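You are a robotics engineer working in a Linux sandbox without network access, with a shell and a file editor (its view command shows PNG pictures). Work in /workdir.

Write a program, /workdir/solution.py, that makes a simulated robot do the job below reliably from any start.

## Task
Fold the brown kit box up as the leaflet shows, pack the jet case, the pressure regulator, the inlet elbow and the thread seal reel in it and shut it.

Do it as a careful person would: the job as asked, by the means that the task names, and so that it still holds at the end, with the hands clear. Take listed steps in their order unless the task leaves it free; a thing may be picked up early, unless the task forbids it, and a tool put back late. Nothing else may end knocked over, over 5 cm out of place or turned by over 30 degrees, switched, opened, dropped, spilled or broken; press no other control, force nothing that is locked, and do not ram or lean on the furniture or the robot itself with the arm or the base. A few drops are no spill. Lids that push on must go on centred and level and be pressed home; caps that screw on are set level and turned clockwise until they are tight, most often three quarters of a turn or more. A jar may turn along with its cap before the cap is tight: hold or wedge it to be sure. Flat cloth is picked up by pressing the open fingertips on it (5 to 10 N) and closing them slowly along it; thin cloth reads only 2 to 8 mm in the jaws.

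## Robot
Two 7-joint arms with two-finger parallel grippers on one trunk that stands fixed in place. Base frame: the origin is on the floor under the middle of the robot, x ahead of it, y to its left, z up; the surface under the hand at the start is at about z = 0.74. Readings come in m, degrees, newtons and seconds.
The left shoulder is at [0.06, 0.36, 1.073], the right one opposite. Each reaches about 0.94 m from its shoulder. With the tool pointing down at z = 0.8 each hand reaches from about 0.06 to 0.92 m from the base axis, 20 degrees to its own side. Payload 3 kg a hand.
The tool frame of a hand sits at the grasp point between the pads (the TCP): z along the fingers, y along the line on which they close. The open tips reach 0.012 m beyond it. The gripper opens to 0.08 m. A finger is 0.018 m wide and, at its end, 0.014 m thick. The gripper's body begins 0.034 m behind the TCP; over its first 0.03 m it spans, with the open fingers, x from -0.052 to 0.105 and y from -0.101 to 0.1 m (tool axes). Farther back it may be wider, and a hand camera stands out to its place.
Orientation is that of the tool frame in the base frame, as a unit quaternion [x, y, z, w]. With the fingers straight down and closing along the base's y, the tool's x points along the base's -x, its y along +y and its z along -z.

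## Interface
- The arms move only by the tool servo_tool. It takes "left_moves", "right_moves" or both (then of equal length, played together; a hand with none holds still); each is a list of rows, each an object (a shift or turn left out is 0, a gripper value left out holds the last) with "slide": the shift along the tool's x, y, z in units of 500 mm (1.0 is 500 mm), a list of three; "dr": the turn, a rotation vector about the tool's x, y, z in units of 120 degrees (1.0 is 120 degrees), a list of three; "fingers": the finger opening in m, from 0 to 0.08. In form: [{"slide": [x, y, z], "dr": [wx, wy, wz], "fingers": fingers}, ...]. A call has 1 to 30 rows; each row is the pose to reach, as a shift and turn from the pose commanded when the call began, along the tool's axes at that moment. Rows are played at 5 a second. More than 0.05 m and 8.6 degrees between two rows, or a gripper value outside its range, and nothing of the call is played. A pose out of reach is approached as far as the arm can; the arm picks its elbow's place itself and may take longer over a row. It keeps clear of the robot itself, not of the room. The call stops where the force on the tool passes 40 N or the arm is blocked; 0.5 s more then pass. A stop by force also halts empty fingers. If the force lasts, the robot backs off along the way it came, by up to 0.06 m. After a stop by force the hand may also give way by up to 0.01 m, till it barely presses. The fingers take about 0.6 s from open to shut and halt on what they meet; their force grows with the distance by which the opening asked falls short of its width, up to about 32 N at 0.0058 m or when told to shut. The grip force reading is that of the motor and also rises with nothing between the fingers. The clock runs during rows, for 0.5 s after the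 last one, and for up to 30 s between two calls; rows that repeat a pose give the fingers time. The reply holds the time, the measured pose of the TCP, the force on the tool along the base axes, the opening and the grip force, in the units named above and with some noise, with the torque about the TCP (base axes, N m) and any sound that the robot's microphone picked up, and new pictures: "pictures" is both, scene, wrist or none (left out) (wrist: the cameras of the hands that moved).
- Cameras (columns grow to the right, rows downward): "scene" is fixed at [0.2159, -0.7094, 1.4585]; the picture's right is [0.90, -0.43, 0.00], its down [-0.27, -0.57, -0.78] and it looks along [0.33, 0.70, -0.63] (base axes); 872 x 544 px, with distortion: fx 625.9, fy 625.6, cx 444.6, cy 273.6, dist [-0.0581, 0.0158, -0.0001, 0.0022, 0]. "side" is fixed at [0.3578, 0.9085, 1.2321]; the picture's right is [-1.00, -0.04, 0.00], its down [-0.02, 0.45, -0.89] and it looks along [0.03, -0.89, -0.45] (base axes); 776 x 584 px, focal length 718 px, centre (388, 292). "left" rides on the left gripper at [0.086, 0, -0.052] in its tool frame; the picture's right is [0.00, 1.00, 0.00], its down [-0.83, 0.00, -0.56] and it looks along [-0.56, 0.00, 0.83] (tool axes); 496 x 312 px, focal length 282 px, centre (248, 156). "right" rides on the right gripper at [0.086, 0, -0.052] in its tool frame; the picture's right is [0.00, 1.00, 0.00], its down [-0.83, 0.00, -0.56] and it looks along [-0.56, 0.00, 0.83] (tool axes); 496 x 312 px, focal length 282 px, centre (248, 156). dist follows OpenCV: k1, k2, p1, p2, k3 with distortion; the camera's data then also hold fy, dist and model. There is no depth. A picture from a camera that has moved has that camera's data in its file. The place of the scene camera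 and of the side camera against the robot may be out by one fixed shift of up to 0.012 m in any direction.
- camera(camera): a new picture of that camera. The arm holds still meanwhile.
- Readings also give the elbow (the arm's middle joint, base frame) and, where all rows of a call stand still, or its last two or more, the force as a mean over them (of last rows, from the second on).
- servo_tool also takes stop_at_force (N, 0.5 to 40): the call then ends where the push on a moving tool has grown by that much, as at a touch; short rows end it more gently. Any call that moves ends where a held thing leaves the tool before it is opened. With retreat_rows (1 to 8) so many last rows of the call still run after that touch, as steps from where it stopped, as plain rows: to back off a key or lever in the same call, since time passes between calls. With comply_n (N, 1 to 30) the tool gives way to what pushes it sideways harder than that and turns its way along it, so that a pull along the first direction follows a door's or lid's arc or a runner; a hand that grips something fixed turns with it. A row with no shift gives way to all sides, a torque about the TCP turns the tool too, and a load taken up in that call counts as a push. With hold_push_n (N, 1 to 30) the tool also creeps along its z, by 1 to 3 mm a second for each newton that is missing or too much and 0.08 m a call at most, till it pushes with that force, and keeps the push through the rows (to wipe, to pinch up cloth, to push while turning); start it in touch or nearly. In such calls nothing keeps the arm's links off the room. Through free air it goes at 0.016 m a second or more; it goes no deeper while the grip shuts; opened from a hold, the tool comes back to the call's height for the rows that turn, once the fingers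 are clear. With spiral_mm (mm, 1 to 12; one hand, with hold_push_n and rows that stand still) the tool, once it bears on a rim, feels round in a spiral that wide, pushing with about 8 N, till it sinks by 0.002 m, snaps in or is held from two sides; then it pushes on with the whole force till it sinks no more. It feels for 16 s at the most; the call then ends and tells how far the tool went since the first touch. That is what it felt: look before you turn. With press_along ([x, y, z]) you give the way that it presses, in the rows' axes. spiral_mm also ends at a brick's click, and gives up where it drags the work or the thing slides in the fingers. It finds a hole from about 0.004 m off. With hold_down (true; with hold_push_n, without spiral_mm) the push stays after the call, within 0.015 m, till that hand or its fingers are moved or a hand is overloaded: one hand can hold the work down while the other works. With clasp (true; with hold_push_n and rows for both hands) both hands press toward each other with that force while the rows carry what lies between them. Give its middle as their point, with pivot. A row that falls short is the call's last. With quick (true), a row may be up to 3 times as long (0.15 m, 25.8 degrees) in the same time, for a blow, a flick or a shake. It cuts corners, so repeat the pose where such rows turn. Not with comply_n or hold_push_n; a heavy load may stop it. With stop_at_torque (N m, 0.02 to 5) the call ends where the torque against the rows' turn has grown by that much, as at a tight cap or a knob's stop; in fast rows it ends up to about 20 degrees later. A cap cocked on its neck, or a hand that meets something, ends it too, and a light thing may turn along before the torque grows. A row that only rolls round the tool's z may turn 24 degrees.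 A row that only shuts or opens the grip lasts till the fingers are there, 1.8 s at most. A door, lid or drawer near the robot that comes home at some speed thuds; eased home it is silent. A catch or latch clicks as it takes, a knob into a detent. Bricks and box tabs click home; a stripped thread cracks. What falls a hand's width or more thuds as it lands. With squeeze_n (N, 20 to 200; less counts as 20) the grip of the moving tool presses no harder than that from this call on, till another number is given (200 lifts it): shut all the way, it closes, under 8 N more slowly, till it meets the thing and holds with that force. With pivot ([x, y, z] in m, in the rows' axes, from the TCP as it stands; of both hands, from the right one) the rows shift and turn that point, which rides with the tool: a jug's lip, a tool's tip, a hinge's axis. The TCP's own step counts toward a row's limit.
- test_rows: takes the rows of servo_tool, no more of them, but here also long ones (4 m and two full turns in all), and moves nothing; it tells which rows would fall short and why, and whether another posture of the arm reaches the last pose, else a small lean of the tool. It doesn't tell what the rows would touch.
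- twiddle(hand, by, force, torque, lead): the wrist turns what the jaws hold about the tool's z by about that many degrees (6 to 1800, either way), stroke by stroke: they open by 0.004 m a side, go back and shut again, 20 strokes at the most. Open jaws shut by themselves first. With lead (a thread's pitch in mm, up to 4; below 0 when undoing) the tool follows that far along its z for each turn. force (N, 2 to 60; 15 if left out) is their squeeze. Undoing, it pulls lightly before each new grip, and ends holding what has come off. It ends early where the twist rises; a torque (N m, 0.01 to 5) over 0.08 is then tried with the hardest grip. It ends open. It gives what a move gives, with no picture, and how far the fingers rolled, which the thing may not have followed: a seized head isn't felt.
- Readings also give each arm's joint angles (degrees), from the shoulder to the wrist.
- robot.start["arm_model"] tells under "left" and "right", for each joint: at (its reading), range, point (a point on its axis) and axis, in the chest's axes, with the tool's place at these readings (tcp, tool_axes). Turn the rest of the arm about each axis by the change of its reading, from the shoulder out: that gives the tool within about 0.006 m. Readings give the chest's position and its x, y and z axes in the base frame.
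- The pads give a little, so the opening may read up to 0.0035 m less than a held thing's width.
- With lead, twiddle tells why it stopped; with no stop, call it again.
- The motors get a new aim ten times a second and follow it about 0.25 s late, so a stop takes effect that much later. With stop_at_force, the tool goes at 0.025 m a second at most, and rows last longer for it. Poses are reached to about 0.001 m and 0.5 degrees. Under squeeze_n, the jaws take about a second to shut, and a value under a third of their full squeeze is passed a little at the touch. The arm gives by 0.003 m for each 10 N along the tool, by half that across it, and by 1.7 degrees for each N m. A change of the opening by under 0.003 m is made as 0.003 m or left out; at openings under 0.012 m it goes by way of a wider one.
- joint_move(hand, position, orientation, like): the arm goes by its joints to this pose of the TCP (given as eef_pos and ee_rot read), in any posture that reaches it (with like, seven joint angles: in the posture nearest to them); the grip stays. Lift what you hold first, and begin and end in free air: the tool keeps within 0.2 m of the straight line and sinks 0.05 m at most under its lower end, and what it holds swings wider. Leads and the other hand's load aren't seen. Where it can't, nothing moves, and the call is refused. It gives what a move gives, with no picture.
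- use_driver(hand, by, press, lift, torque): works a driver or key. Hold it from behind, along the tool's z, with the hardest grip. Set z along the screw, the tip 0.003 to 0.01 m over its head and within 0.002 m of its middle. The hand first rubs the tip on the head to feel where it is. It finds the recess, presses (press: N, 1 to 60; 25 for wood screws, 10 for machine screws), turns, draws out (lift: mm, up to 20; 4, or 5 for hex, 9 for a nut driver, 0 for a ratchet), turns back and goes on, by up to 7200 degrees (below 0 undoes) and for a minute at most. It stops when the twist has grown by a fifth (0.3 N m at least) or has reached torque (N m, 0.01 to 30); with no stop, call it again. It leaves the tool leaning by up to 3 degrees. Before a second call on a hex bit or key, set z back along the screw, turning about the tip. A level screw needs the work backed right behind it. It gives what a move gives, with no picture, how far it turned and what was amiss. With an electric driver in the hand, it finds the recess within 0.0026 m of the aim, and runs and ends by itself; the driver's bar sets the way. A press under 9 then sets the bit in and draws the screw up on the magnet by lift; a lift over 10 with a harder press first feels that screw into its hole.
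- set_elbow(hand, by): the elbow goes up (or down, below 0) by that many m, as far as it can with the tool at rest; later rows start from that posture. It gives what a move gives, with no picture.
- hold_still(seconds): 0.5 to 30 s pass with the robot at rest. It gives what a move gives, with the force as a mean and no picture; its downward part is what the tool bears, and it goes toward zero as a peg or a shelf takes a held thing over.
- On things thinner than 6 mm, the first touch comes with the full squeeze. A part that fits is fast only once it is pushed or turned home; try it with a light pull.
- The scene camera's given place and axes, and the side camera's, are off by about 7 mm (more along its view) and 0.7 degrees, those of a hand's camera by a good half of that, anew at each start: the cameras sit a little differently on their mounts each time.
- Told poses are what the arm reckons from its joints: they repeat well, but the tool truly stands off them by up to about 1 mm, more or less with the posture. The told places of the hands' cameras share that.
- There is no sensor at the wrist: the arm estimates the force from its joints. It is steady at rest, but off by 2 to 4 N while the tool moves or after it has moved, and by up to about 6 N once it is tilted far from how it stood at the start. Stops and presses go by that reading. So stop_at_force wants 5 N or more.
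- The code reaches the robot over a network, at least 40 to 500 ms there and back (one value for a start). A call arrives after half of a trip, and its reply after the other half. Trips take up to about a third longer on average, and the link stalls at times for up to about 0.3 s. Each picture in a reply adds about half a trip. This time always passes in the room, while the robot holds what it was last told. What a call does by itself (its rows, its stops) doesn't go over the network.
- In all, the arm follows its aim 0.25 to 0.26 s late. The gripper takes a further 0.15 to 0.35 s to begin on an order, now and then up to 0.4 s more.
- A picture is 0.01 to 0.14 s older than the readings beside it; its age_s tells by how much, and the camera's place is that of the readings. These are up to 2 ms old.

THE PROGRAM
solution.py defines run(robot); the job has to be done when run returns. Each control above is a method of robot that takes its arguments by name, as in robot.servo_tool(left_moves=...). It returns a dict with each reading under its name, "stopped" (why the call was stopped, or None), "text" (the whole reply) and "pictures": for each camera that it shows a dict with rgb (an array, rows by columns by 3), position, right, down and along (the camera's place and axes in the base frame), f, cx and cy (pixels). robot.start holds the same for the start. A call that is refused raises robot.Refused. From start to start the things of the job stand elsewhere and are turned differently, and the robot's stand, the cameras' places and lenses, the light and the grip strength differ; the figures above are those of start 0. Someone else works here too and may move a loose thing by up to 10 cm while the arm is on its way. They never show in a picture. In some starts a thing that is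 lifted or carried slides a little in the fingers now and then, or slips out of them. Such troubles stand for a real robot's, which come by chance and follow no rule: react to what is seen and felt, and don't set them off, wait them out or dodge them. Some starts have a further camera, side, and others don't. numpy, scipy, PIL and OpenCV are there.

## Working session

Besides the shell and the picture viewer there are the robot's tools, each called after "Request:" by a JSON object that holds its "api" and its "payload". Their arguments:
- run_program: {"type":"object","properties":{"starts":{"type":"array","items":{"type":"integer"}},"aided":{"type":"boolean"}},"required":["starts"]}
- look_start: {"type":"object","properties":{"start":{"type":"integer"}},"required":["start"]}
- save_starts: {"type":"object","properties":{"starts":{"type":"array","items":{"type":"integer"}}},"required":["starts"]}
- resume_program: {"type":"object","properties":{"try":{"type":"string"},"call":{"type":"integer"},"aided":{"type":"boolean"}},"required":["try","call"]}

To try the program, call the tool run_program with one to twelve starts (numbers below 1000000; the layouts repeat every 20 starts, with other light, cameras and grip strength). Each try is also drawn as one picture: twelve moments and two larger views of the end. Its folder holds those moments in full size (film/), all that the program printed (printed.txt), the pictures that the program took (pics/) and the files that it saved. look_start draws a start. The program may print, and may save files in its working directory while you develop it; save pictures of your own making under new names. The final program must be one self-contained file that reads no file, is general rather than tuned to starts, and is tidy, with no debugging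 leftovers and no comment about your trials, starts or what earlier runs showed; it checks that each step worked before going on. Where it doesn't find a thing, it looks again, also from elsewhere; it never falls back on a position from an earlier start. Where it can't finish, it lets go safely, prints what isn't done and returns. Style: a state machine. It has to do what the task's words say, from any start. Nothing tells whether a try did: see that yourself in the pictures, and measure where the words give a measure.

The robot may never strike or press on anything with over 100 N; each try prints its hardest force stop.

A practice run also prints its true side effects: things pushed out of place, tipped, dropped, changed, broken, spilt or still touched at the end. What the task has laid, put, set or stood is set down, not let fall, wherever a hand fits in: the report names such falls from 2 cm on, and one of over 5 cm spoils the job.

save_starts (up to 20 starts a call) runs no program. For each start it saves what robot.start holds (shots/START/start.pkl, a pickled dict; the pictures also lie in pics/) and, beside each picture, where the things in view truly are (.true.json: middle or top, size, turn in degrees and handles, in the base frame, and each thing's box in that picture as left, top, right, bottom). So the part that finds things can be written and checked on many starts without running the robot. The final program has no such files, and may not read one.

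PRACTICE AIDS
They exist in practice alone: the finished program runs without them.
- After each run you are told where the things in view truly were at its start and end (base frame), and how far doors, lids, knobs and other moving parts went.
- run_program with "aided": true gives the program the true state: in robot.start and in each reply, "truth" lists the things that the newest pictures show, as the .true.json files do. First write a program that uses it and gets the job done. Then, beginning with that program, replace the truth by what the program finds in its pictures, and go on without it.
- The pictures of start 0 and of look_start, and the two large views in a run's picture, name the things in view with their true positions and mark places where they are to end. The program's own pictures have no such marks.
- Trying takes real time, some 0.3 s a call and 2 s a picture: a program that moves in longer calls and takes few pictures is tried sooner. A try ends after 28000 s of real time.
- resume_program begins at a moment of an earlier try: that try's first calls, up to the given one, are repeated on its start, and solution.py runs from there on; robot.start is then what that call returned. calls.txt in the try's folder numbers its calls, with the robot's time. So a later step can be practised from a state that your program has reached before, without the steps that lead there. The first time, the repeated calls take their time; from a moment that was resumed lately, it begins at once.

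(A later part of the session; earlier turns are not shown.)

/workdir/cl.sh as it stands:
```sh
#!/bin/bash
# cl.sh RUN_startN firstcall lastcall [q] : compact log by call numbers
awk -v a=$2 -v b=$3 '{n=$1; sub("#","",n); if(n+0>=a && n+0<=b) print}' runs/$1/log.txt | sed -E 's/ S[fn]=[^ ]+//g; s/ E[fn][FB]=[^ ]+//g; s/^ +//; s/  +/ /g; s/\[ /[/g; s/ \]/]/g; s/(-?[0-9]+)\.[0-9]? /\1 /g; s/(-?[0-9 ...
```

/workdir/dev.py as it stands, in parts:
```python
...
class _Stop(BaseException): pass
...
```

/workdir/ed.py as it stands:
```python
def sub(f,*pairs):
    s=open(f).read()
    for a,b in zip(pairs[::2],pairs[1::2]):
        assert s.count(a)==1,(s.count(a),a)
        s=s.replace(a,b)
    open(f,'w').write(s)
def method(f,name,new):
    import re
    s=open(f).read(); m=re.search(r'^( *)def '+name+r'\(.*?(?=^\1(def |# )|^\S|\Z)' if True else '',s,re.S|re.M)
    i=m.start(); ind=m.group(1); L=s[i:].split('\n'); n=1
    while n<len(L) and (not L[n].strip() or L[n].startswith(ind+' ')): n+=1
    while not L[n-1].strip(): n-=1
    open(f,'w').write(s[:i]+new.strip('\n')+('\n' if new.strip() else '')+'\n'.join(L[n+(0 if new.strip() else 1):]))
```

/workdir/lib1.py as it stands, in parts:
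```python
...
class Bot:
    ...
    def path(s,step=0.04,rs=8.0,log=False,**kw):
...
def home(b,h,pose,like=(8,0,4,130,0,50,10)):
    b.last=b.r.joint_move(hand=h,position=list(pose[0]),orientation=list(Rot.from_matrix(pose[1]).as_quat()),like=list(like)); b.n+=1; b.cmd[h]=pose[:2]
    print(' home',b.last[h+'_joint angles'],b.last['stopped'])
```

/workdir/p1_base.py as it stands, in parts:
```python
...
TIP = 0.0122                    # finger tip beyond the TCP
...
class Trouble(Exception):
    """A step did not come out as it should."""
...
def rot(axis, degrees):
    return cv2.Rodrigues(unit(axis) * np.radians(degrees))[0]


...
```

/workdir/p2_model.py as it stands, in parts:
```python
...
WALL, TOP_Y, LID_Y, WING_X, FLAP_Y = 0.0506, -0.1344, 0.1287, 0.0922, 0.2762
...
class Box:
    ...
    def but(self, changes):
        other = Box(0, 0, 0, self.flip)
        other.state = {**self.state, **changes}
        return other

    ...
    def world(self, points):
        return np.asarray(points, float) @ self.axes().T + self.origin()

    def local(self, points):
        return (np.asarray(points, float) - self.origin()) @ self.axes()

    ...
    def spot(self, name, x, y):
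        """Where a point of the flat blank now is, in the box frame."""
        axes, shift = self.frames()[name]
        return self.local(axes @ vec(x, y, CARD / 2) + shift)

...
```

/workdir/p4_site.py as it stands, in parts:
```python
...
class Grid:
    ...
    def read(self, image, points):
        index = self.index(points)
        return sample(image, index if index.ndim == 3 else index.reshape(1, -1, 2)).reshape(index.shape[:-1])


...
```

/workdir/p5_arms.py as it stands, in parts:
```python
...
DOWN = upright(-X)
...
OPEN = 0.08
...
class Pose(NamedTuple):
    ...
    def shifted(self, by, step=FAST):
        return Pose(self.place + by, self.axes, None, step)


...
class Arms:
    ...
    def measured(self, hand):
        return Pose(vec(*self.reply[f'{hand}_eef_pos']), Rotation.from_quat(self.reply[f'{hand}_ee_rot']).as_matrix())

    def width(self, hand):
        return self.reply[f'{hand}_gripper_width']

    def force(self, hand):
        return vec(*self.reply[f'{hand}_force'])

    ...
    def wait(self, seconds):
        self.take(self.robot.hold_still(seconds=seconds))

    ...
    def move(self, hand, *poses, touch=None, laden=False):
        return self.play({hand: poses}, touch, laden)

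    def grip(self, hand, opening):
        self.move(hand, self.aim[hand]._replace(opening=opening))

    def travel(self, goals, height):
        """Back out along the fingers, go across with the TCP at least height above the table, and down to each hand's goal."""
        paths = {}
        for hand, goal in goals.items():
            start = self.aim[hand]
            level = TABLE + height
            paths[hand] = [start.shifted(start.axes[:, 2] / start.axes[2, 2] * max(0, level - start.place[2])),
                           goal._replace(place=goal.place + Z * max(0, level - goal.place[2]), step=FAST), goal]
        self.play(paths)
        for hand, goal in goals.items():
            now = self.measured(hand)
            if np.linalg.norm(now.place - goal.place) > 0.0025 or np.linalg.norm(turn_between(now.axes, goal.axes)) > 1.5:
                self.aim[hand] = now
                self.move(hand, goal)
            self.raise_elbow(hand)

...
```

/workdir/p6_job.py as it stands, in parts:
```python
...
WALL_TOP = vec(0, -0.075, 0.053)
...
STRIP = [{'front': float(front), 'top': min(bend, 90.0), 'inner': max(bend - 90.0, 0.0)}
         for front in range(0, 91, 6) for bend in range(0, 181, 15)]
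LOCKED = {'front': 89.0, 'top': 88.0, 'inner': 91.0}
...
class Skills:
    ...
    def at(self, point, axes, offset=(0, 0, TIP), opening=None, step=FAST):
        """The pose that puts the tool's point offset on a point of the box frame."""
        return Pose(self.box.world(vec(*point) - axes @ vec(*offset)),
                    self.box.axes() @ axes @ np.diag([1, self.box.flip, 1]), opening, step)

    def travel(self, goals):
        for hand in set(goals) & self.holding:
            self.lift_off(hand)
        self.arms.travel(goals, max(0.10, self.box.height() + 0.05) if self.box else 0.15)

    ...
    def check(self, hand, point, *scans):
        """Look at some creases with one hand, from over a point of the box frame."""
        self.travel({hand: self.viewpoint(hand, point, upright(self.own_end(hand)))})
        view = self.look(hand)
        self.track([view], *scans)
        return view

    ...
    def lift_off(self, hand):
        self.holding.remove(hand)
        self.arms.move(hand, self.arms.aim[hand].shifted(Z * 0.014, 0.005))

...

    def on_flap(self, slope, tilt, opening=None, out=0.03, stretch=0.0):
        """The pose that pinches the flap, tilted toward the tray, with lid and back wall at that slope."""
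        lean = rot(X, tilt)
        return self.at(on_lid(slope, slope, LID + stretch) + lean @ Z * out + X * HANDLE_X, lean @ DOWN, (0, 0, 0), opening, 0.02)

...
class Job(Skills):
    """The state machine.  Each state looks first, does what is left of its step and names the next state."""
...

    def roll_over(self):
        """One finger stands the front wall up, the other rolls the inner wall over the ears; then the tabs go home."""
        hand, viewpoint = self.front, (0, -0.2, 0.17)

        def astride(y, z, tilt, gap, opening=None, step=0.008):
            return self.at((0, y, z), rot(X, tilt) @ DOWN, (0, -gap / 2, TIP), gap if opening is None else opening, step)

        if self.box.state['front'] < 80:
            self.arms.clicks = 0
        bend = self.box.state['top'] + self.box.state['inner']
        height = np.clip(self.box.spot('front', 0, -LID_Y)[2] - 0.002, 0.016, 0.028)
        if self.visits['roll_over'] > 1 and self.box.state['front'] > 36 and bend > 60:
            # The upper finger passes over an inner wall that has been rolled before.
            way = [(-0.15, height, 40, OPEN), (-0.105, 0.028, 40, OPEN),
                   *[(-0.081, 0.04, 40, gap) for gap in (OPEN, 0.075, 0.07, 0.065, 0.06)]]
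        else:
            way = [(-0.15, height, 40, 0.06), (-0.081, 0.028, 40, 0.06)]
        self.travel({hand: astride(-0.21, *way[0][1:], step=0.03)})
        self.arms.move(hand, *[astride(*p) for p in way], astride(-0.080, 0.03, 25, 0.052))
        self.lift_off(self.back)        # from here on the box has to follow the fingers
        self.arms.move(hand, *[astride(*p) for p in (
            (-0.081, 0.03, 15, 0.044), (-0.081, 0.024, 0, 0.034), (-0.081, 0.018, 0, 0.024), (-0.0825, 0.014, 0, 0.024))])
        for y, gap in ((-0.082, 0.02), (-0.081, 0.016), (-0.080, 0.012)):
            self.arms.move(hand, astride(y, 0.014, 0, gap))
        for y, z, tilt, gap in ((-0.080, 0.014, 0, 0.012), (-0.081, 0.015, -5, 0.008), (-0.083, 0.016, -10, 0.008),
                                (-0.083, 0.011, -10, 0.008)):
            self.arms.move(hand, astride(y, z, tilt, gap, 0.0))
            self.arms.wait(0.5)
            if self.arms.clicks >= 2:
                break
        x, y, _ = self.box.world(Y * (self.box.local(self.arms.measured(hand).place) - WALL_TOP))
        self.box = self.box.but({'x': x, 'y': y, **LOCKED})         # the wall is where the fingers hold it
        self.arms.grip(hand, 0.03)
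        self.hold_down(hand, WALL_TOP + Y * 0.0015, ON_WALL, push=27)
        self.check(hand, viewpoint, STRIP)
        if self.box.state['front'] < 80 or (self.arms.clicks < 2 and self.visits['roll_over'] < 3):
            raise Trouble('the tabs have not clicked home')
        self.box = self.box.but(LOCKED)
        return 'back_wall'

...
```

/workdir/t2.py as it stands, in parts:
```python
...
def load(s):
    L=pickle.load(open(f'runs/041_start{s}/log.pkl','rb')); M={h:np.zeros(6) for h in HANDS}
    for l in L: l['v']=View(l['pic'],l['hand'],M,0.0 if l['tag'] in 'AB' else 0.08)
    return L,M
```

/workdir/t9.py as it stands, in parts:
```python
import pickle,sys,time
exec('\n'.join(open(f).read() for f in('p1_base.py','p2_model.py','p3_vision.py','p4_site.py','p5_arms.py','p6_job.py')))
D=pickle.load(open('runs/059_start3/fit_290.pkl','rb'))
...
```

```bash
cd /workdir; a=$(grep -m1 'STATE roll' runs/072_start33/log.txt | sed -E 's/#([0-9]+).*/\1/'); G='^#[0-9]+ (s r|fit|STATE|TROUB|txt)' N=75 W=125 ./cl.sh 072_start33 $((a-5)) $((a+125)) | grep -vE 'w0$| (29|30|4[0-9])[0-9]\]'
```

```text
#200 s r [-0 -142 13] F[-2 -7 4] w79
#201 s r [-1 -25 84] F[-1 -0 0] w79 IW=13 WT=81 FW=54
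#203 s r [-0 -118 118] F[-2 2 -0] w79 IW=2 WT=42 FW=24
#204 s r [-0 -200 182] F[-2 2 0] w0 RS=87
#205 fit n172 sh0.000 (0.522,-0.061,0.8) err(-0.1,-2.0,-0.2) tilt0 front=25 top=90 inner=76/2
#205 STATE roll_over
#206 s r [-0 -194 49] F[-2 0 -0] w60
#207 s r [-0 -60 53] F[-3 1 3] w52 WT=81 IW=10 FW=90 LFE=94 RFE=95
#209 s r [0 -70 27] F[-3 1 4] w24 B[0.523, -0.063, 0.741]1 IW=58 WT=98 LFE=90 RFE=90
#210 s r [-0 -71 27] F[-0 3 2] w20 IW=64
#211 s r [-0 -72 27] F[-0 1 4] w19 IW=70 WT=93
#212 s r [-0 -73 28] F[-1 2 2] w16 IW=85 WT=82
#213 s r [-0 -74 28] F[-0 1 7] w7 B[0.522, -0.06, 0.741]1 IW=108 WT=72
#215 s r [-0 -75 28] F[-3 1 3] w8 IW=103 WT=77
#217 s r [-0 -76 29] F[-1 2 3] w9 IW=100 WT=81
#219 s r [0 -76 28] F[-2 -0 13] w9
#221 s r [1 -74 31] F[-1 1 2] w30 B[0.524, -0.07, 0.741]1 IW=84 FW=88 WT=69
#221 txt ["right hand out of reach, approached as far as the arm can: row 1 (row 1: the arm can't take that pose from this po
#222 s r [-1 -75 86] F[-1 2 1] w79 B[0.523, -0.066, 0.741]2 IW=59 WT=53 FW=52 LFE=87 RFE=87
#223 s r [0 -74 96] F[-1 0 0] w79
#224 s r [0 -73 68] F[-4 3 13] w79 IW=64 WT=56
#225 s r [0 -73 68] F[-7 3 23] w79 IW=66 WT=54
#226 s r [0 -73 68] F[-7 2 26] w79 LS=90
#227 s r [0 -74 71] F[-2 0 -0] w79 IW=64
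#228 s r [1 -199 182] F[-1 2 1] w0 RS=90
#229 fit n182 sh0.000 (0.523,-0.067,2.5) err(0.6,-0.5,0.5) tilt0 front=52 top=89/52 inner=29
#229 TROUBLE roll_over the tabs have not clicked home ['roll_over']
#232 s r [-5 -194 182] F[-2 1 0] w79
#239 fit n681 sh0.000 (0.523,-0.064,2.0) err(0.9,2.9,-0.0) tilt0 front=48/51 top=88/52 inner=29/59
#239 STATE front_wall
#242 fit n324 sh0.000 (0.522,-0.066,2.3) err(-0.0,1.4,0.3) tilt0 front=49/51 top=85/52 inner=26/59
#248 fit n176 sh0.000 (0.523,-0.067,2.1) err(0.6,-0.3,0.1) tilt0 front=52 top=89/52 inner=29/59
#248 STATE roll_over
#249 s r [0 -186 63] F[-0 2 1] w79
#250 s r [0 -62 53] F[-0 -0 0] w52 FW=86 LFE=90 RFE=89
#252 s r [-0 -70 25] F[-2 1 1] w26 B[0.523, -0.038, 0.744]2 FW=37 WT=19 IW=102 LFE=87 RFE=87
#252 txt ['stopped in row 6 (right hand): the held thing left the tool; the commanded pose is now the measured one']
#254 s r [-0 -70 25] F[-2 1 2] w26
#255 s r [0 -72 25] F[-2 2 1] w24 WT=0 IW=118
#256 s r [0 -73 25] F[-1 2 1] w23 B[0.523, -0.041, 0.742]2 FW=40 WT=-18 IW=133
#257 s r [0 -73 25] F[-1 2 1] w23
#258 s r [0 -73 25] F[-1 2 1] w23
#260 s r [0 -76 26] F[-1 2 1] w23 B[0.523, -0.045, 0.742]2 FW=46 WT=-21 IW=135
#262 s r [0 -77 27] F[-2 1 0] w22 B[0.524, -0.049, 0.741]2 FW=51
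#264 s r [0 -76 27] F[-6 -2 12] w22
#266 s r [1 -74 27] F[-2 1 0] w29 FW=48 WT=9 IW=108
#267 s r [0 -74 96] F[-1 1 2] w79 B[0.523, -0.051, 0.741]4 IW=82 WT=4
#268 s r [0 -74 64] F[-4 0 2] w79 IW=105 WT=18 FW=38
#269 s r [0 -75 63] F[-6 -1 12] w79 B[0.523, -0.051, 0.744]4.0
#270 s r [0 -76 62] F[-6 -2 20] w79 BW=-3
#271 s r [0 -77 61] F[-8 -4 24] w79
#272 s r [-0 -73 67] F[-2 2 1] w79 B[0.523, -0.05, 0.741]3 IW=101 BW=-0
#273 s r [0 -200 182] F[-1 2 0] w0 IW=82 WT=6
#274 fit n223 sh0.006 (0.523,-0.061,3.4) err(-0.2,-11.0,0.4) tilt0 front=47 top=88/6 inner=-2/82
#274 TROUBLE roll_over the tabs have not clicked home ['roll_over']
#277 s r [-4 -208 182] F[-1 2 0] w79
#284 fit n727 sh0.000 (0.522,-0.048,3.1) err(-0.7,2.1,0.1) tilt0 front=32/40 top=87/6 inner=-2/82
#284 STATE front_wall
#287 fit n313 sh0.000 (0.521,-0.050,3.5) err(-1.5,0.4,0.5) tilt0 front=37/40 top=86/6 inner=-3/82
#292 fit n141 sh0.004 (0.522,-0.054,3.4) err(-1.0,-3.8,0.4) tilt0 front=41 top=86/6 inner=-2/82
#292 STATE roll_over
#293 s r [0 -187 62] F[-2 0 1] w79
#294 s r [0 -61 52] F[-2 -1 -0] w52 IW=92 WT=12 FW=81
#296 s r [-0 -70 26] F[-1 2 4] w30 B[0.52, -0.012, 0.742]3 WT=12 IW=116 FW=26 LBE=98 RBE=98 LFE=84 RFE=83 LS=88
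#297 s r [0 -72 26] F[-1 2 2] w30 LBE=96 RBE=96
```

```bash
cd /workdir; cat > x4.py <<'E'

def _exp(self):
    hand = self.front
    def astride(y, z, tilt, gap, opening=None, step=0.008):
        return self.at((0, y, z), rot(X, tilt) @ DOWN, (0, -gap / 2, TIP), gap if opening is None else opening, step)
    self.arms.move(hand, astride(-0.0825, 0.009, 0, 0.024, step=0.002))
    for y, gap in ((-0.082, 0.02), (-0.081, 0.016), (-0.080, 0.012)):
        self.arms.move(hand, astride(y, 0.009, 0, gap))
    self.arms.move(hand, astride(-0.080, 0.009, 0, 0.012, 0.0))
    self.arms.wait(0.5)
    for z in (0.007, 0.005, 0.003, 0.001, -0.001):
        self.arms.move(hand, astride(-0.080, z, 0, 0.012, 0.0, 0.001))
        if self.arms.force(hand)[2] > 24: break
    self.arms.grip(hand, 0.012)
    self.arms.wait(0.5)
    self.arms.grip(hand, 0.02)
    self.arms.move(hand, self.arms.aim[hand].shifted(Z * 0.01, 0.002))
    self.arms.move(hand, self.arms.aim[hand].shifted(Z * 0.06, 0.02))
    raise _Stop()
Job.roll_over = _exp
E
python3 build.py max=0 resume=072_start33:209 from=roll_over extra=x4.py
```

```text
209 roll_over
```

Request:
{"api": "resume_program", "payload": {"try": "072_start33", "call": 209, "aided": true}}

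```text
start 33: the program ran to its end; ended at 408 s after 15 calls; force stops 0; side effects: none; picture: runs/073_start33/film.png
truly, at the start (base frame, m): brown kit box middle [0.565, -0.047, 0.741], turned 10.0 degrees; jet case middle [0.357, -0.238, 0.75], turned 70.0 degrees; brown kit box inside top [0.565, -0.045, 0.742], turned 10.0 degrees; pressure regulator middle [0.691, -0.398, 0.751], turned 170.0 degrees; inlet elbow middle [0.355, 0.31, 0.75], turned 160.0 degrees; thread seal reel middle [0.546, 0.339, 0.749], turned 58.0 degrees; brown kit box inner wall middle [0.593, -0.204, 0.741], turned to -0.0 degrees (shut 90.0, open 0.0); brown kit box wall top middle [0.588, -0.176, 0.741], turned to -0.0 degrees (shut 90.0, open 0.0); brown kit box right lid wing middle [0.639, 0.175, 0.741], turned to 0.0 degrees (shut 90.0, open 0.0); brown kit box lid flap middle [0.513, 0.246, 0.741], turned to 0.0 degrees (shut 90.0, open 0.0); brown kit box front wall middle [0.583, -0.149, 0.741], turned to -0.0 degrees (shut 90.0, open 0.0); brown kit box lid middle [0.53, 0.153, 0.741], turned to 0.0 degrees (shut 90.0, open 0.0); brown kit box right front ear middle [0.703, -0.128, 0.741], turned to -0.0 degrees (shut 90.0, open 0.0); brown kit box right back ear middle [0.666, 0.076, 0.741], turned to 0.0 degrees (shut 90.0, open 0.0); brown kit box left front ear middle [0.463, -0.171, 0.741], turned to -0.0 degrees (shut 90.0, open 0.0); brown kit box back wall middle [0.547, 0.055, 0.741], turned to -0.0 degrees (shut 90.0, open 0.0)
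truly, at the end (base frame, m): brown kit box middle [0.523, -0.06, 0.741], turned 1.0 degrees; jet case middle [0.427, -0.401, 0.75], turned 1.0 degrees; brown kit box inside top [0.523, -0.058, 0.742], turned 1.0 degrees; pressure regulator middle [0.691, -0.398, 0.751], turned 170.0 degrees; inlet elbow middle [0.43, 0.382, 0.75], turned 179.0 degrees; thread seal reel middle [0.548, 0.382, 0.749], turned 88.0 degrees; brown kit box wall top middle [0.524, -0.135, 0.793], turned to 71.4 degrees (shut 90.0, open 0.0); brown kit box back wall middle [0.521, 0.044, 0.741], turned to 0.0 degrees (shut 90.0, open 0.0); brown kit box inner wall middle [0.524, -0.132, 0.769], turned to 107.0 degrees (shut 90.0, open 0.0); brown kit box front wall middle [0.524, -0.138, 0.767], turned to 89.7 degrees (shut 90.0, open 0.0); brown kit box left back ear middle [0.453, 0.015, 0.767], turned to 89.7 degrees (shut 90.0, open 0.0); brown kit box lid middle [0.52, 0.143, 0.741], turned to -0.0 degrees (shut 90.0, open 0.0); brown kit box right back ear middle [0.591, 0.017, 0.767], turned to 88.7 degrees (shut 90.0, open 0.0); brown kit box left front ear middle [0.456, -0.136, 0.767], turned to 89.6 degrees (shut 90.0, open 0.0); brown kit box right front ear middle [0.591, -0.134, 0.767], turned to 89.6 degrees (shut 90.0, open 0.0); brown kit box left side middle [0.426, -0.061, 0.767], turned to 88.7 degrees (shut 90.0, open 0.0)
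truly, parts that move: brown kit box inner wall turns from 90 (shut) to 0 (open) degrees: -0 at the start, -0 to 107.8 on the way, 107 at the end; brown kit box wall top turns from 90 (shut) to 0 (open) degrees: -0 at the start, -0 to 98.1 on the way, 71.4 at the end; brown kit box right lid wing turns from 90 (shut) to 0 (open) degrees: 0 at the start, 0 to 0.2 on the way, 0.2 at the end; brown kit box lid flap turns from 90 (shut) to 0 (open) degrees: 0 at the start, 0 to 0.5 on the way, 0.4 at the end; brown kit box front wall turns from 90 (shut) to 0 (open) degrees: -0 at the start, -0.2 to 90.2 on the way, 89.7 at the end; brown kit box lid turns from 90 (shut) to 0 (open) degrees: 0 at the start, -0.1 to 1.8 on the way, -0 at the end; brown kit box right front ear turns from 90 (shut) to 0 (open) degrees: -0 at the start, -52.5 to 152.2 on the way, 89.6 at the end; brown kit box right back ear turns from 90 (shut) to 0 (open) degrees: 0 at the start, -52.8 to 155 on the way, 88.7 at the end
stopped by harness []
```

```bash
cd /workdir; d=$(ls -d runs/07*_start33 | tail -1); N=40 W=150 ./cl.sh ${d#runs/} 209 260
```

```text
#210 s r [0 -70 23] F[-1 1 4] w24 B[0.523, -0.064, 0.741]1 IW=60 FW=89 WT=98 LFE=90 RFE=90 LBE=90 RBE=89 LS=90
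#211 s r [-0 -71 22] F[-3 2 3] w21 IW=65
#212 s r [-0 -72 23] F[-1 1 2] w18 IW=77 WT=88
#213 s r [-0 -73 23] F[-0 2 4] w14 IW=93 WT=77
#214 s r [0 -73 23] F[-1 1 4] w7 B[0.523, -0.059, 0.741]1 IW=108 WT=72
#216 s r [0 -73 23] F[-3 1 9] w7
#217 s r [0 -73 23] F[-4 0 14] w7
#218 s r [0 -73 23] F[-6 -0 19] w7
#219 s r [0 -73 23] F[-8 -1 24] w7
#220 s r [0 -73 23] F[-2 1 1] w11
#222 s r [0 -73 23] F[-2 1 1] w19
#223 s r [-0 -74 23] F[-3 1 -0] w19
#224 s r [-0 -73 83] F[-1 1 -0] w19
#224 END
```

```bash
cd /workdir; cat > x4.py <<'E'

def _exp(self):
    hand = self.front
    def astride(y, z, tilt, gap, opening=None, step=0.008):
        return self.at((0, y, z), rot(X, tilt) @ DOWN, (0, -gap / 2, TIP), gap if opening is None else opening, step)
    for y, gap in ((-0.082, 0.02), (-0.081, 0.016), (-0.080, 0.012)):
        self.arms.move(hand, astride(y, 0.014, 0, gap))
    self.arms.move(hand, astride(-0.080, 0.014, 0, 0.012, 0.0))
    self.arms.wait(0.5)
    self.arms.grip(hand, 0.012)
    for z in (0.011, 0.009, 0.007, 0.005, 0.003, 0.001, -0.001, -0.003):
        self.arms.move(hand, astride(-0.080, z, 0, 0.012, 0.012, 0.001))
        if self.arms.force(hand)[2] > 24: break
    self.arms.wait(0.5)
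    self.arms.move(hand, self.arms.aim[hand].shifted(Z * 0.012, 0.002))
    self.arms.grip(hand, 0.02)
    self.arms.move(hand, self.arms.aim[hand].shifted(Z * 0.06, 0.02))
    raise _Stop()
Job.roll_over = _exp
E
python3 build.py max=0 resume=072_start33:209 from=roll_over extra=x4.py
```

```text
209 roll_over
```

Request:
{"api": "resume_program", "payload": {"try": "072_start33", "call": 209, "aided": true}}

```text
start 33: the program ran to its end; ended at 412 s after 18 calls; force stops 0; side effects: none; picture: runs/074_start33/film.png
truly, at the start (base frame, m): brown kit box middle [0.565, -0.047, 0.741], turned 10.0 degrees; jet case middle [0.357, -0.238, 0.75], turned 70.0 degrees; brown kit box inside top [0.565, -0.045, 0.742], turned 10.0 degrees; pressure regulator middle [0.691, -0.398, 0.751], turned 170.0 degrees; inlet elbow middle [0.355, 0.31, 0.75], turned 160.0 degrees; thread seal reel middle [0.546, 0.339, 0.749], turned 58.0 degrees; brown kit box inner wall middle [0.593, -0.204, 0.741], turned to -0.0 degrees (shut 90.0, open 0.0); brown kit box wall top middle [0.588, -0.176, 0.741], turned to -0.0 degrees (shut 90.0, open 0.0); brown kit box right lid wing middle [0.639, 0.175, 0.741], turned to 0.0 degrees (shut 90.0, open 0.0); brown kit box lid flap middle [0.513, 0.246, 0.741], turned to 0.0 degrees (shut 90.0, open 0.0); brown kit box front wall middle [0.583, -0.149, 0.741], turned to -0.0 degrees (shut 90.0, open 0.0); brown kit box lid middle [0.53, 0.153, 0.741], turned to 0.0 degrees (shut 90.0, open 0.0); brown kit box right front ear middle [0.703, -0.128, 0.741], turned to -0.0 degrees (shut 90.0, open 0.0); brown kit box right back ear middle [0.666, 0.076, 0.741], turned to 0.0 degrees (shut 90.0, open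 0.0); brown kit box left front ear middle [0.463, -0.171, 0.741], turned to -0.0 degrees (shut 90.0, open 0.0); brown kit box back wall middle [0.547, 0.055, 0.741], turned to -0.0 degrees (shut 90.0, open 0.0)
truly, at the end (base frame, m): brown kit box middle [0.522, -0.06, 0.741], turned 1.0 degrees; jet case middle [0.427, -0.401, 0.75], turned 1.0 degrees; brown kit box inside top [0.522, -0.059, 0.743], turned 1.0 degrees; pressure regulator middle [0.691, -0.398, 0.751], turned 170.0 degrees; inlet elbow middle [0.43, 0.382, 0.75], turned 179.0 degrees; thread seal reel middle [0.548, 0.382, 0.749], turned 88.0 degrees; brown kit box wall top middle [0.523, -0.136, 0.793], turned to 71.7 degrees (shut 90.0, open 0.0); brown kit box back wall middle [0.521, 0.043, 0.741], turned to -0.1 degrees (shut 90.0, open 0.0); brown kit box inner wall middle [0.523, -0.132, 0.769], turned to 105.9 degrees (shut 90.0, open 0.0); brown kit box front wall middle [0.523, -0.139, 0.767], turned to 89.6 degrees (shut 90.0, open 0.0); brown kit box lid middle [0.52, 0.142, 0.741], turned to 0.1 degrees (shut 90.0, open 0.0); brown kit box left back ear middle [0.452, 0.014, 0.767], turned to 89.7 degrees (shut 90.0, open 0.0); brown kit box right back ear middle [0.591, 0.016, 0.767], turned to 88.7 degrees (shut 90.0, open 0.0); brown kit box left front ear middle [0.456, -0.137, 0.767], turned to 89.6 degrees (shut 90.0, open 0.0); brown kit box left side middle [0.426, -0.062, 0.767], turned to 88.6 degrees (shut 90.0, open 0.0); brown kit box right side middle [0.619, -0.059, 0.767], turned to 88.6 degrees (shut 90.0, open 0.0)
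truly, parts that move: brown kit box inner wall turns from 90 (shut) to 0 (open) degrees: -0 at the start, -0 to 108 on the way, 105.9 at the end; brown kit box wall top turns from 90 (shut) to 0 (open) degrees: -0 at the start, -0 to 98.1 on the way, 71.7 at the end; brown kit box right lid wing turns from 90 (shut) to 0 (open) degrees: 0 at the start, 0 to 0 on the way, 0 at the end; brown kit box lid flap turns from 90 (shut) to 0 (open) degrees: 0 at the start, 0 to 0 on the way, 0 at the end; brown kit box front wall turns from 90 (shut) to 0 (open) degrees: -0 at the start, -0 to 89.8 on the way, 89.6 at the end; brown kit box lid turns from 90 (shut) to 0 (open) degrees: 0 at the start, 0 to 0.1 on the way, 0.1 at the end; brown kit box right front ear turns from 90 (shut) to 0 (open) degrees: -0 at the start, -0 to -0 on the way, -0 at the end; brown kit box right back ear turns from 90 (shut) to 0 (open) degrees: 0 at the start, 0 to 89.2 on the way, 88.7 at the end
stopped by harness []
```

```bash
cd /workdir; d=$(ls -d runs/07*_start33 | tail -1); echo $d; N=40 W=150 ./cl.sh ${d#runs/} 209 260
```

```text
runs/074_start33
#210 s r [-0 -71 27] F[-0 3 2] w20 B[0.523, -0.063, 0.741]1 IW=64 FW=89 WT=98 LFE=90 LBE=90 RBE=89 LS=90 RS=90
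#211 s r [-0 -72 27] F[-0 1 4] w19 IW=70 WT=93
#212 s r [-0 -73 27] F[-1 2 2] w16 IW=85 WT=82
#213 s r [-0 -74 28] F[-0 1 7] w7 B[0.522, -0.06, 0.741]1 IW=108 WT=72
#215 s r [-0 -74 28] F[-0 3 0] w11
#216 s r [-0 -73 23] F[-0 2 0] w11
#217 s r [-0 -73 21] F[-2 3 0] w11
#218 s r [-0 -73 20] F[-1 2 3] w11
#219 s r [-0 -73 20] F[-3 1 8] w11
#220 s r [-0 -73 20] F[-6 0 13] w11
#221 s r [-0 -73 20] F[-6 1 18] w11
#222 s r [0 -73 20] F[-8 0 23] w11 IW=106
#223 s r [0 -73 20] F[-9 -0 28] w11
#225 s r [0 -73 21] F[-3 2 2] w11
#226 s r [0 -73 21] F[-3 2 2] w19
#227 s r [-0 -74 81] F[-1 1 -0] w19
#227 END
```

```bash
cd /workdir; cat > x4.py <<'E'

def _exp(self):
    hand = self.front
    def astride(y, z, tilt, gap, opening=None, step=0.008):
        return self.at((0, y, z), rot(X, tilt) @ DOWN, (0, -gap / 2, TIP), gap if opening is None else opening, step)
    self.arms.move(hand, astride(-0.0825, 0.009, 0, 0.024, step=0.002))
    for y, gap in ((-0.082, 0.02), (-0.081, 0.016), (-0.080, 0.012)):
        self.arms.move(hand, astride(y, 0.009, 0, gap))
    self.arms.move(hand, astride(-0.080, 0.009, 0, 0.012, 0.0))
    self.arms.wait(0.5)
    self.arms.grip(hand, 0.0085)
    for z in (0.007, 0.005, 0.003, 0.001, -0.001, -0.003):
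        self.arms.move(hand, astride(-0.080, z, 0, 0.012, 0.0085, 0.001))
        if self.arms.force(hand)[2] > 22: break
    self.arms.wait(0.5)
    self.arms.grip(hand, 0.0)
    self.arms.wait(0.5)
    self.arms.grip(hand, 0.0085)
    self.arms.wait(0.5)
    self.arms.aim[hand] = self.arms.measured(hand)
    for z in range(4):
        self.arms.move(hand, self.arms.aim[hand].shifted(Z * -0.002, 0.001))
        if self.arms.force(hand)[2] > 22: break
    self.arms.grip(hand, 0.02)
    self.arms.move(hand, self.arms.aim[hand].shifted(Z * 0.07, 0.02))
    raise _Stop()
Job.roll_over = _exp
E
python3 build.py max=0 resume=072_start33:209 from=roll_over extra=x4.py
```

```text
209 roll_over
```

Request:
{"api": "resume_program", "payload": {"try": "072_start33", "call": 209, "aided": true}}

```text
start 33: the program ran to its end; ended at 418 s after 21 calls; force stops 0; side effects: none; picture: runs/075_start33/film.png
truly, at the start (base frame, m): brown kit box middle [0.565, -0.047, 0.741], turned 10.0 degrees; jet case middle [0.357, -0.238, 0.75], turned 70.0 degrees; brown kit box inside top [0.565, -0.045, 0.742], turned 10.0 degrees; pressure regulator middle [0.691, -0.398, 0.751], turned 170.0 degrees; inlet elbow middle [0.355, 0.31, 0.75], turned 160.0 degrees; thread seal reel middle [0.546, 0.339, 0.749], turned 58.0 degrees; brown kit box inner wall middle [0.593, -0.204, 0.741], turned to -0.0 degrees (shut 90.0, open 0.0); brown kit box wall top middle [0.588, -0.176, 0.741], turned to -0.0 degrees (shut 90.0, open 0.0); brown kit box right lid wing middle [0.639, 0.175, 0.741], turned to 0.0 degrees (shut 90.0, open 0.0); brown kit box lid flap middle [0.513, 0.246, 0.741], turned to 0.0 degrees (shut 90.0, open 0.0); brown kit box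 front wall middle [0.583, -0.149, 0.741], turned to -0.0 degrees (shut 90.0, open 0.0); brown kit box lid middle [0.53, 0.153, 0.741], turned to 0.0 degrees (shut 90.0, open 0.0); brown kit box right front ear middle [0.703, -0.128, 0.741], turned to -0.0 degrees (shut 90.0, open 0.0); brown kit box right back ear middle [0.666, 0.076, 0.741], turned to 0.0 degrees (shut 90.0, open 0.0); brown kit box left front ear middle [0.463, -0.171, 0.741], turned to -0.0 degrees (shut 90.0, open 0.0); brown kit box back wall middle [0.547, 0.055, 0.741], turned to -0.0 degrees (shut 90.0, open 0.0)
truly, at the end (base frame, m): brown kit box middle [0.523, -0.059, 0.741], turned 1.0 degrees; jet case middle [0.427, -0.401, 0.75], turned 1.0 degrees; brown kit box inside top [0.523, -0.058, 0.743], turned 1.0 degrees; pressure regulator middle [0.691, -0.398, 0.751], turned 170.0 degrees; inlet elbow middle [0.43, 0.382, 0.75], turned 179.0 degrees; thread seal reel middle [0.548, 0.382, 0.749], turned 88.0 degrees; brown kit box wall top middle [0.524, -0.135, 0.792], turned to 89.7 degrees (shut 90.0, open 0.0); brown kit box back wall middle [0.522, 0.044, 0.741], turned to -0.0 degrees (shut 90.0, open 0.0); brown kit box inner wall middle [0.524, -0.131, 0.767], turned to 89.5 degrees (shut 90.0, open 0.0); brown kit box front wall middle [0.524, -0.137, 0.767], turned to 89.4 degrees (shut 90.0, open 0.0); brown kit box left back ear middle [0.453, 0.015, 0.767], turned to 89.3 degrees (shut 90.0, open 0.0); brown kit box left front ear middle [0.457, -0.135, 0.767], turned to 89.6 degrees (shut 90.0, open 0.0); brown kit box lid middle [0.52, 0.143, 0.741], turned to 0.0 degrees (shut 90.0, open 0.0); brown kit box right back ear middle [0.591, 0.018, 0.767], turned to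 88.4 degrees (shut 90.0, open 0.0); brown kit box left side middle [0.426, -0.061, 0.767], turned to 89.2 degrees (shut 90.0, open 0.0); brown kit box right side middle [0.62, -0.058, 0.767], turned to 89.2 degrees (shut 90.0, open 0.0)
truly, parts that move: brown kit box inner wall turns from 90 (shut) to 0 (open) degrees: -0 at the start, -0 to 109.3 on the way, 89.5 at the end; brown kit box wall top turns from 90 (shut) to 0 (open) degrees: -0 at the start, -0 to 98.1 on the way, 89.7 at the end; brown kit box right lid wing turns from 90 (shut) to 0 (open) degrees: 0 at the start, 0 to 0 on the way, 0 at the end; brown kit box lid flap turns from 90 (shut) to 0 (open) degrees: 0 at the start, 0 to 0 on the way, 0 at the end; brown kit box front wall turns from 90 (shut) to 0 (open) degrees: -0 at the start, -0 to 90.1 on the way, 89.4 at the end; brown kit box lid turns from 90 (shut) to 0 (open) degrees: 0 at the start, -0.5 to 0 on the way, 0 at the end; brown kit box right front ear turns from 90 (shut) to 0 (open) degrees: -0 at the start, -0 to -0 on the way, -0 at the end; brown kit box right back ear turns from 90 (shut) to 0 (open) degrees: 0 at the start, 0 to 89.2 on the way, 88.4 at the end
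stopped by harness []
```

```bash
cd /workdir; d=$(ls -d runs/07*_start33 | tail -1); echo $d; N=40 W=150 ./cl.sh ${d#runs/} 209 260
```

```text
runs/075_start33
#210 s r [0 -70 23] F[-1 1 4] w24 B[0.523, -0.064, 0.741]1 IW=60 FW=89 WT=98 LFE=90 LBE=90 RBE=89 LS=90 RS=90
#211 s r [-0 -71 22] F[-3 2 3] w21 IW=65
#212 s r [-0 -72 23] F[-1 1 2] w18 IW=77 WT=88
#213 s r [-0 -73 23] F[-0 2 4] w14 IW=93 WT=77
#214 s r [0 -73 23] F[-1 1 4] w7 B[0.523, -0.059, 0.741]1 IW=108 WT=72
#216 s r [-0 -74 23] F[-0 2 -1] w7
#217 s r [-0 -73 20] F[-1 1 2] w7
#218 s r [0 -74 20] F[-3 -1 8] w7
#219 s r [0 -73 19] F[-2 -2 9] w8 IW=96 WT=84
#219 txt ['heard: click, click']
#220 s r [0 -73 19] F[-4 -3 14] w8
#221 s r [0 -73 19] F[-4 -2 18] w8
#222 s r [0 -73 19] F[-6 -3 23] w9 IW=92 WT=88
#224 s r [0 -73 18] F[-4 -2 23] w7 WT=90
#226 s r [1 -74 18] F[-2 1 0] w7
#228 s r [1 -73 18] F[-6 -0 27] w9 IW=90
#229 s r [1 -73 19] F[-0 2 1] w20
#230 s r [-0 -74 77] F[-1 1 0] w20
#230 END
```

```bash
cd /workdir; cat > tmp/e.py <<'E'
from ed import *
method('p6_job.py','roll_over','''
    def roll_over(self):
        """One finger stands the front wall up, the other rolls the inner wall over the ears; the palm presses the tabs home."""
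        hand = self.front

        def astride(y, z, tilt, gap, step=0.008):
            return self.at((0, y, z), rot(X, tilt) @ DOWN, (0, -gap / 2, TIP), gap, step)

        if self.box.state['front'] < 80:
            self.arms.clicks = 0
        height = np.clip(self.box.spot('front', 0, -LID_Y)[2] - 0.002, 0.016, 0.028)
        closing = [(-0.080, 0.03, 25, 0.052), (-0.081, 0.03, 15, 0.044), (-0.081, 0.024, 0, 0.034),
                   (-0.081, 0.018, 0, 0.024), (-0.0825, 0.009, 0, 0.024)]
        if self.box.state['front'] > 36 and self.box.state['top'] + self.box.state['inner'] > 60:
            # The upper finger passes over an inner wall that has been rolled before, and catches it later.
            way = [(-0.15, height, 40, OPEN), (-0.105, 0.028, 40, OPEN),
                   *[(-0.081, 0.04, 40, gap) for gap in (OPEN, 0.075, 0.07, 0.065, 0.06)], *closing[:3]]
        else:
            way = [(-0.15, height, 40, 0.06), (-0.081, 0.028, 40, 0.06), closing[0]]
        self.travel({hand: astride(-0.21, *way[0][1:], step=0.03)})
        self.arms.move(hand, *[astride(*p) for p in way])
        self.lift_off(self.back)        # from here on the box has to follow the fingers
        self.arms.move(hand, *[astride(*p) for p in closing if p not in way])
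        for y, gap in ((-0.082, 0.02), (-0.081, 0.016), (-0.080, 0.012)):
            self.arms.move(hand, astride(y, 0.009, 0, gap))
        for _ in range(3):
            self.press_wall_top(hand)
            if self.arms.clicks >= 2:
                break
        x, y, _ = self.box.world(Y * (self.box.local(self.arms.measured(hand).place) - WALL_TOP))
        self.box = self.box.but({'x': x, 'y': y, **LOCKED})         # the wall is where the fingers hold it
        self.arms.grip(hand, 0.03)
        self.check(hand, (0, -0.2, 0.17), STRIP)
        if self.box.state['front'] < 80 or (self.arms.clicks < 2 and self.visits['roll_over'] < 3):
            raise Trouble('the tabs have not clicked home')
        self.box = self.box.but(LOCKED)
        return 'back_wall'
''')
sub('p6_job.py',"    def on_flap(self,",'''    def press_wall_top(self, hand):
        """Squeeze the doubled wall, ease the grip till the fingers only guide it, and press down with the palm."""
        self.arms.grip(hand, 0.0)
        self.arms.wait(0.5)
        if self.arms.width(hand) > 0.012:
            raise Trouble('the inner wall does not close on the ears')
        self.arms.grip(hand, 0.0085)
        for _ in range(8):
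            if self.arms.force(hand)[2] < 22:
                self.arms.move(hand, self.arms.aim[hand].shifted(Z * -0.002, 0.001))

    def on_flap(self,''')
sub('p5_arms.py',"""        self.move(hand, self.aim[hand]._replace(opening=opening))
""","""        push = np.linalg.norm(self.force(hand))
        self.move(hand, self.aim[hand]._replace(opening=opening))
        if np.linalg.norm(self.force(hand)) < push - 6:         # opening from a hold lets the push go
            self.aim[hand] = self.measured(hand)
""","> 0.0025 or np","> 0.0015 or np")
E
python3 -c "import sys; sys.path.insert(0,'.'); exec(open('tmp/e.py').read())"
a=$(grep -m1 'STATE ears' runs/072_start20/log.txt | sed -E 's/#([0-9]+).*/\1/'); G='fit|TROUB|STATE|txt' N=40 W=230 ./cl.sh 072_start20 $((a-8)) $((a+150)); b=$(grep -m1 'TROUBLE ears' runs/072_start20/log.txt | sed -E 's/#([0-9]+).*/\1/'); N=8 ./cl.sh 072_start20 $((b-4)) $b
```

```text
#133 fit n121 sh0.000 (0.481,0.059,-1.1) err(0.4,-1.4,-0.1) tilt0
#133 STATE ears
#138 fit n232 sh0.000 (0.482,0.060,-0.7) err(0.7,-1.3,0.3) tilt0
#160 txt ['left hand out of reach, approached as far as the arm can: row 1']
#162 TROUBLE ears the card is not between the fingers ['ears', 'fold_ear', 'pinch_card']
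#174 fit n474 sh0.000 (0.470,0.062,2.0) err(2.3,-1.3,0.0) tilt0
#174 STATE ears
#177 fit n149 sh0.001 (0.469,0.062,2.1) err(1.2,-1.2,0.1) tilt0
#193 TROUBLE ears the card is not between the fingers ['ears', 'fold_ear', 'pinch_card']
#204 fit n489 sh0.000 (0.473,0.062,1.7) err(1.5,-1.4,-0.3) tilt0
#204 STATE ears
#207 fit n164 sh0.001 (0.471,0.062,1.9) err(-0.1,-1.0,-0.1) tilt0
#214 TROUBLE ears the card is not between the fingers ['ears', 'fold_ear', 'pinch_card']
#225 fit n494 sh0.000 (0.473,0.061,1.8) err(1.5,-1.6,-0.2) tilt0
#225 STATE ears
#228 fit n166 sh0.002 (0.471,0.062,2.0) err(0.3,-1.2,-0.0) tilt0
#235 TROUBLE ears the card is not between the fingers ['ears', 'fold_ear', 'pinch_card']
#246 fit n491 sh0.000 (0.473,0.061,1.8) err(1.8,-1.7,-0.2) tilt0
#246 STATE ears
#249 fit n164 sh0.001 (0.471,0.062,2.0) err(0.2,-1.3,-0.0) tilt0
#249 STATE front_wall
#252 fit n170 sh0.001 (0.471,0.062,1.9) err(0.4,-1.2,-0.1) tilt0 front=3/1 top=-2/1 inner=-2/-0
#257 fit n98 sh0.004 (0.472,0.063,1.9) err(0.7,-0.3,-0.1) tilt0 front=3 top=-2
#265 fit n133 sh0.000 (0.471,0.062,1.8) err(-0.0,1.3,-0.2) tilt0 front=24 top=46
#265 STATE roll_over
#277 txt ['heard: click, click']
#158 s l [-46 -69 46] F[-0 -0 -1] w29 RFE=84
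#159 s l [120 118 46] F[0 0 -1] w69
#160 t l [121 118 46] F[0 -0 -1] w69
#160 txt ['left hand out of reach, approached as far as the arm can: row 1']
#161 s l [82 126 47] F[2 5 -0] w50 B[0.477, 0.062, 0.742]-180 LBE=-18
#162 s l [83 122 45] F[0 0 -0] w0 B[0.467, 0.065, 0.741]-177 LBE=-13
#162 TROUBLE ears the card is not between the fingers ['ears', 'fold_ear', 'pinch_card']
```

```bash
cd /workdir; a=$(grep -m1 'STATE raise_lid' runs/072_start38/log.txt | sed -E 's/#([0-9]+).*/\1/'); b=$(grep -m1 'TROUBLE shut' runs/072_start38/log.txt | sed -E 's/#([0-9]+).*/\1/'); G=' l \[|STATE|TROUB|txt' N=50 W=175 ./cl.sh 072_start38 $((a+8)) $((b+6)) q; python3 - <<'E'
import pickle
S=pickle.load(open('/workdir/shots/0/start.pkl','rb'))
print([j['range'] for j in S['arm_model']['left']['joints']] if 'joints' in S['arm_model']['left'] else S['arm_model']['left'].keys())
E
```

```text
#463 s l [-0 330 141] F[2 -2 -0] w0 q[7 -6 12 159 3 27 -73]
#465 s l [49 286 33] F[0 -0 0] w60 q[12 22 7 146 -2 11 22]
#466 s l [48 247 45] F[1 0 -1] w60 q[16 21 7 144 -2 14 27] LF=86
#467 s l [49 276 30] F[1 -1 -1] w30 q[17 22 3 145 -5 13 27] LF=63
#468 s l [49 277 30] F[2 -1 -0] w7 q[17 22 3 145 -5 13 27] LF=80
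#470 s l [49 276 30] F[1 -3 -0] w2 q[17 22 3 145 -5 13 27] B[0.438, -0.081, 0.741]2 LF=90
#471 s l [49 288 29] F[0 -2 1] w2 q[-31 32 42 148 12 4 -3] LF=69
#477 s l [49 80 228] F[1 0 0] w2 q[-13 22 59 117 -29 63 63] LF=10 L=8
#479 s l [49 257 135] F[2 -4 -1] w2 q[-51 14 70 150 16 19 5] LF=39 L=0
#480 s l [49 229 122] F[2 -4 -0] w2 q[4 28 36 120 -47 81 71] LF=104
#482 s l [49 246 130] F[2 0 1] w2 q[-19 11 43 141 -25 37 48] LF=68
#483 s l [50 246 129] F[0 -2 -0] w50 q[-19 11 43 142 -25 36 48] LF=55
#484 s l [-69 190 241] F[0 -1 -0] w0 q[-2 -26 44 153 23 49 24]
#485 t l [-69 190 241] F[1 -1 -0] w0 q[31 -20 9 154 4 46 39]
#485 txt ['left hand out of reach, approached as far as the arm can: row 1']
#486 STATE shut
#487 s l [0 349 90] F[1 -1 -1] w70 q[98 -37 -106 159 30 18 -127]
#488 t l [0 349 90] F[1 -0 -2] w70 q[124 -14 -125 155 67 37 -151]
#488 txt ['left hand out of reach, approached as far as the arm can: row 1']
#489 s l [-0 44 105] F[1 1 -0] w70 q[164 -41 -116 132 82 -3 -138] L=43 BW=90
#492 s l [-0 30 88] F[0 -0 1] w70 q[164 -51 -113 130 77 -11 -139] L=65
#494 s l [-0 26 74] F[0 0 0] w70 q[163 -57 -112 128 75 -15 -140] LF=92 L=86 BW=87
#496 s l [-0 26 73] F[1 -2 0] w70 q[164 -70 -105 118 91 -33 -164]
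#496 txt ['left hand out of reach, approached as far as the arm can: row 2 (row 2: joint 1, 6 at its end (1 is at the shoulder); short by 0.003 m and 5 degrees)']
#497 s l [-0 26 73] F[1 -2 0] w70 q[164 -70 -105 118 91 -33 -164]
#497 txt ['left hand out of reach, approached as far as the arm can: row 1 (row 1: joint 1, 6 at its end (1 is at the shoulder); short by 0.004 m and 5 degrees)']
#498 s l [-0 27 73] F[0 -2 1] w70 q[164 -70 -105 119 91 -33 -164]
#498 txt ['left hand out of reach, approached as far as the arm can: row 1 (row 1: joint 1, 6 at its end (1 is at the shoulder); short by 0.004 m and 5 degrees)']
#499 s l [-0 28 73] F[1 -1 -0] w70 q[163 -70 -105 119 91 -33 -164]
#499 txt ['left hand out of reach, approached as far as the arm can: row 1 (row 1: joint 1, 6 at its end (1 is at the shoulder); short by 0.004 m and 5 degrees)']
#500 s l [-0 28 73] F[0 -1 -1] w70 q[164 -70 -105 118 92 -33 -164]
#500 txt ['left hand out of reach, approached as far as the arm can: row 1 (row 1: joint 1, 6 at its end (1 is at the shoulder); short by 0.005 m and 5 degrees)']
#501 s l [-1 30 73] F[0 -1 -1] w70 q[164 -70 -105 119 92 -33 -164]
#501 txt ['left hand out of reach, approached as far as the arm can: row 1 (row 1: joint 1, 6 at its end (1 is at the shoulder); short by 0.005 m and 5 degrees)']
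#502 s l [-1 30 73] F[1 -1 -1] w70 q[164 -70 -105 119 92 -33 -164]
#502 txt ['left hand out of reach, approached as far as the arm can: row 1 (row 1: joint 1, 6 at its end (1 is at the shoulder); short by 0.005 m and 5 degrees)']
#503 s l [-0 31 73] F[1 -1 -1] w70 q[163 -70 -105 119 92 -33 -164]
#503 txt ['left hand out of reach, approached as far as the arm can: row 1 (row 1: joint 1, 6 at its end (1 is at the shoulder); short by 0.005 m and 5 degrees)']
#504 s l [-1 32 73] F[1 -1 -1] w70 q[163 -70 -105 119 92 -33 -164]
#504 txt ['left hand out of reach, approached as far as the arm can: row 1 (row 1: joint 1, 6 at its end (1 is at the shoulder); short by 0.006 m and 5 degrees)']
#505 s l [-1 32 73] F[1 -1 -1] w70 q[163 -70 -105 119 92 -33 -164]
#505 txt ['left hand out of reach, approached as far as the arm can: row 1 (row 1: joint 1, 6 at its end (1 is at the shoulder); short by 0.006 m and 5 degrees)']
#506 s l [-1 33 73] F[0 -1 -1] w70 q[164 -68 -106 119 92 -33 -163]
#506 txt ['left hand out of reach, approached as far as the arm can: row 1 (row 1: joint 1, 6 at its end (1 is at the shoulder); short by 0.006 m and 5 degrees)']
#507 s l [-1 33 73] F[0 -1 -1] w70 q[164 -68 -106 119 92 -33 -163]
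#507 txt ['left hand out of reach, approached as far as the arm can: row 1 (row 1: joint 1, 6 at its end (1 is at the shoulder); short by 0.007 m and 5 degrees)']
#508 s l [-2 34 73] F[0 -1 -1] w70 q[164 -68 -106 120 92 -33 -163]
#508 txt ['left hand out of reach, approached as far as the arm can: row 1 (row 1: joint 1, 6 at its end (1 is at the shoulder); short by 0.007 m and 5 degrees)']
#509 s l [-1 35 73] F[0 -1 -1] w70 q[163 -68 -106 120 92 -33 -163]
#509 txt ['left hand out of reach, approached as far as the arm can: row 1 (row 1: joint 1, 6 at its end (1 is at the shoulder); short by 0.007 m and 5 degrees)']
dict_keys(['at', 'range', 'point', 'axis', 'slides', 'tcp', 'tool_axes'])
```

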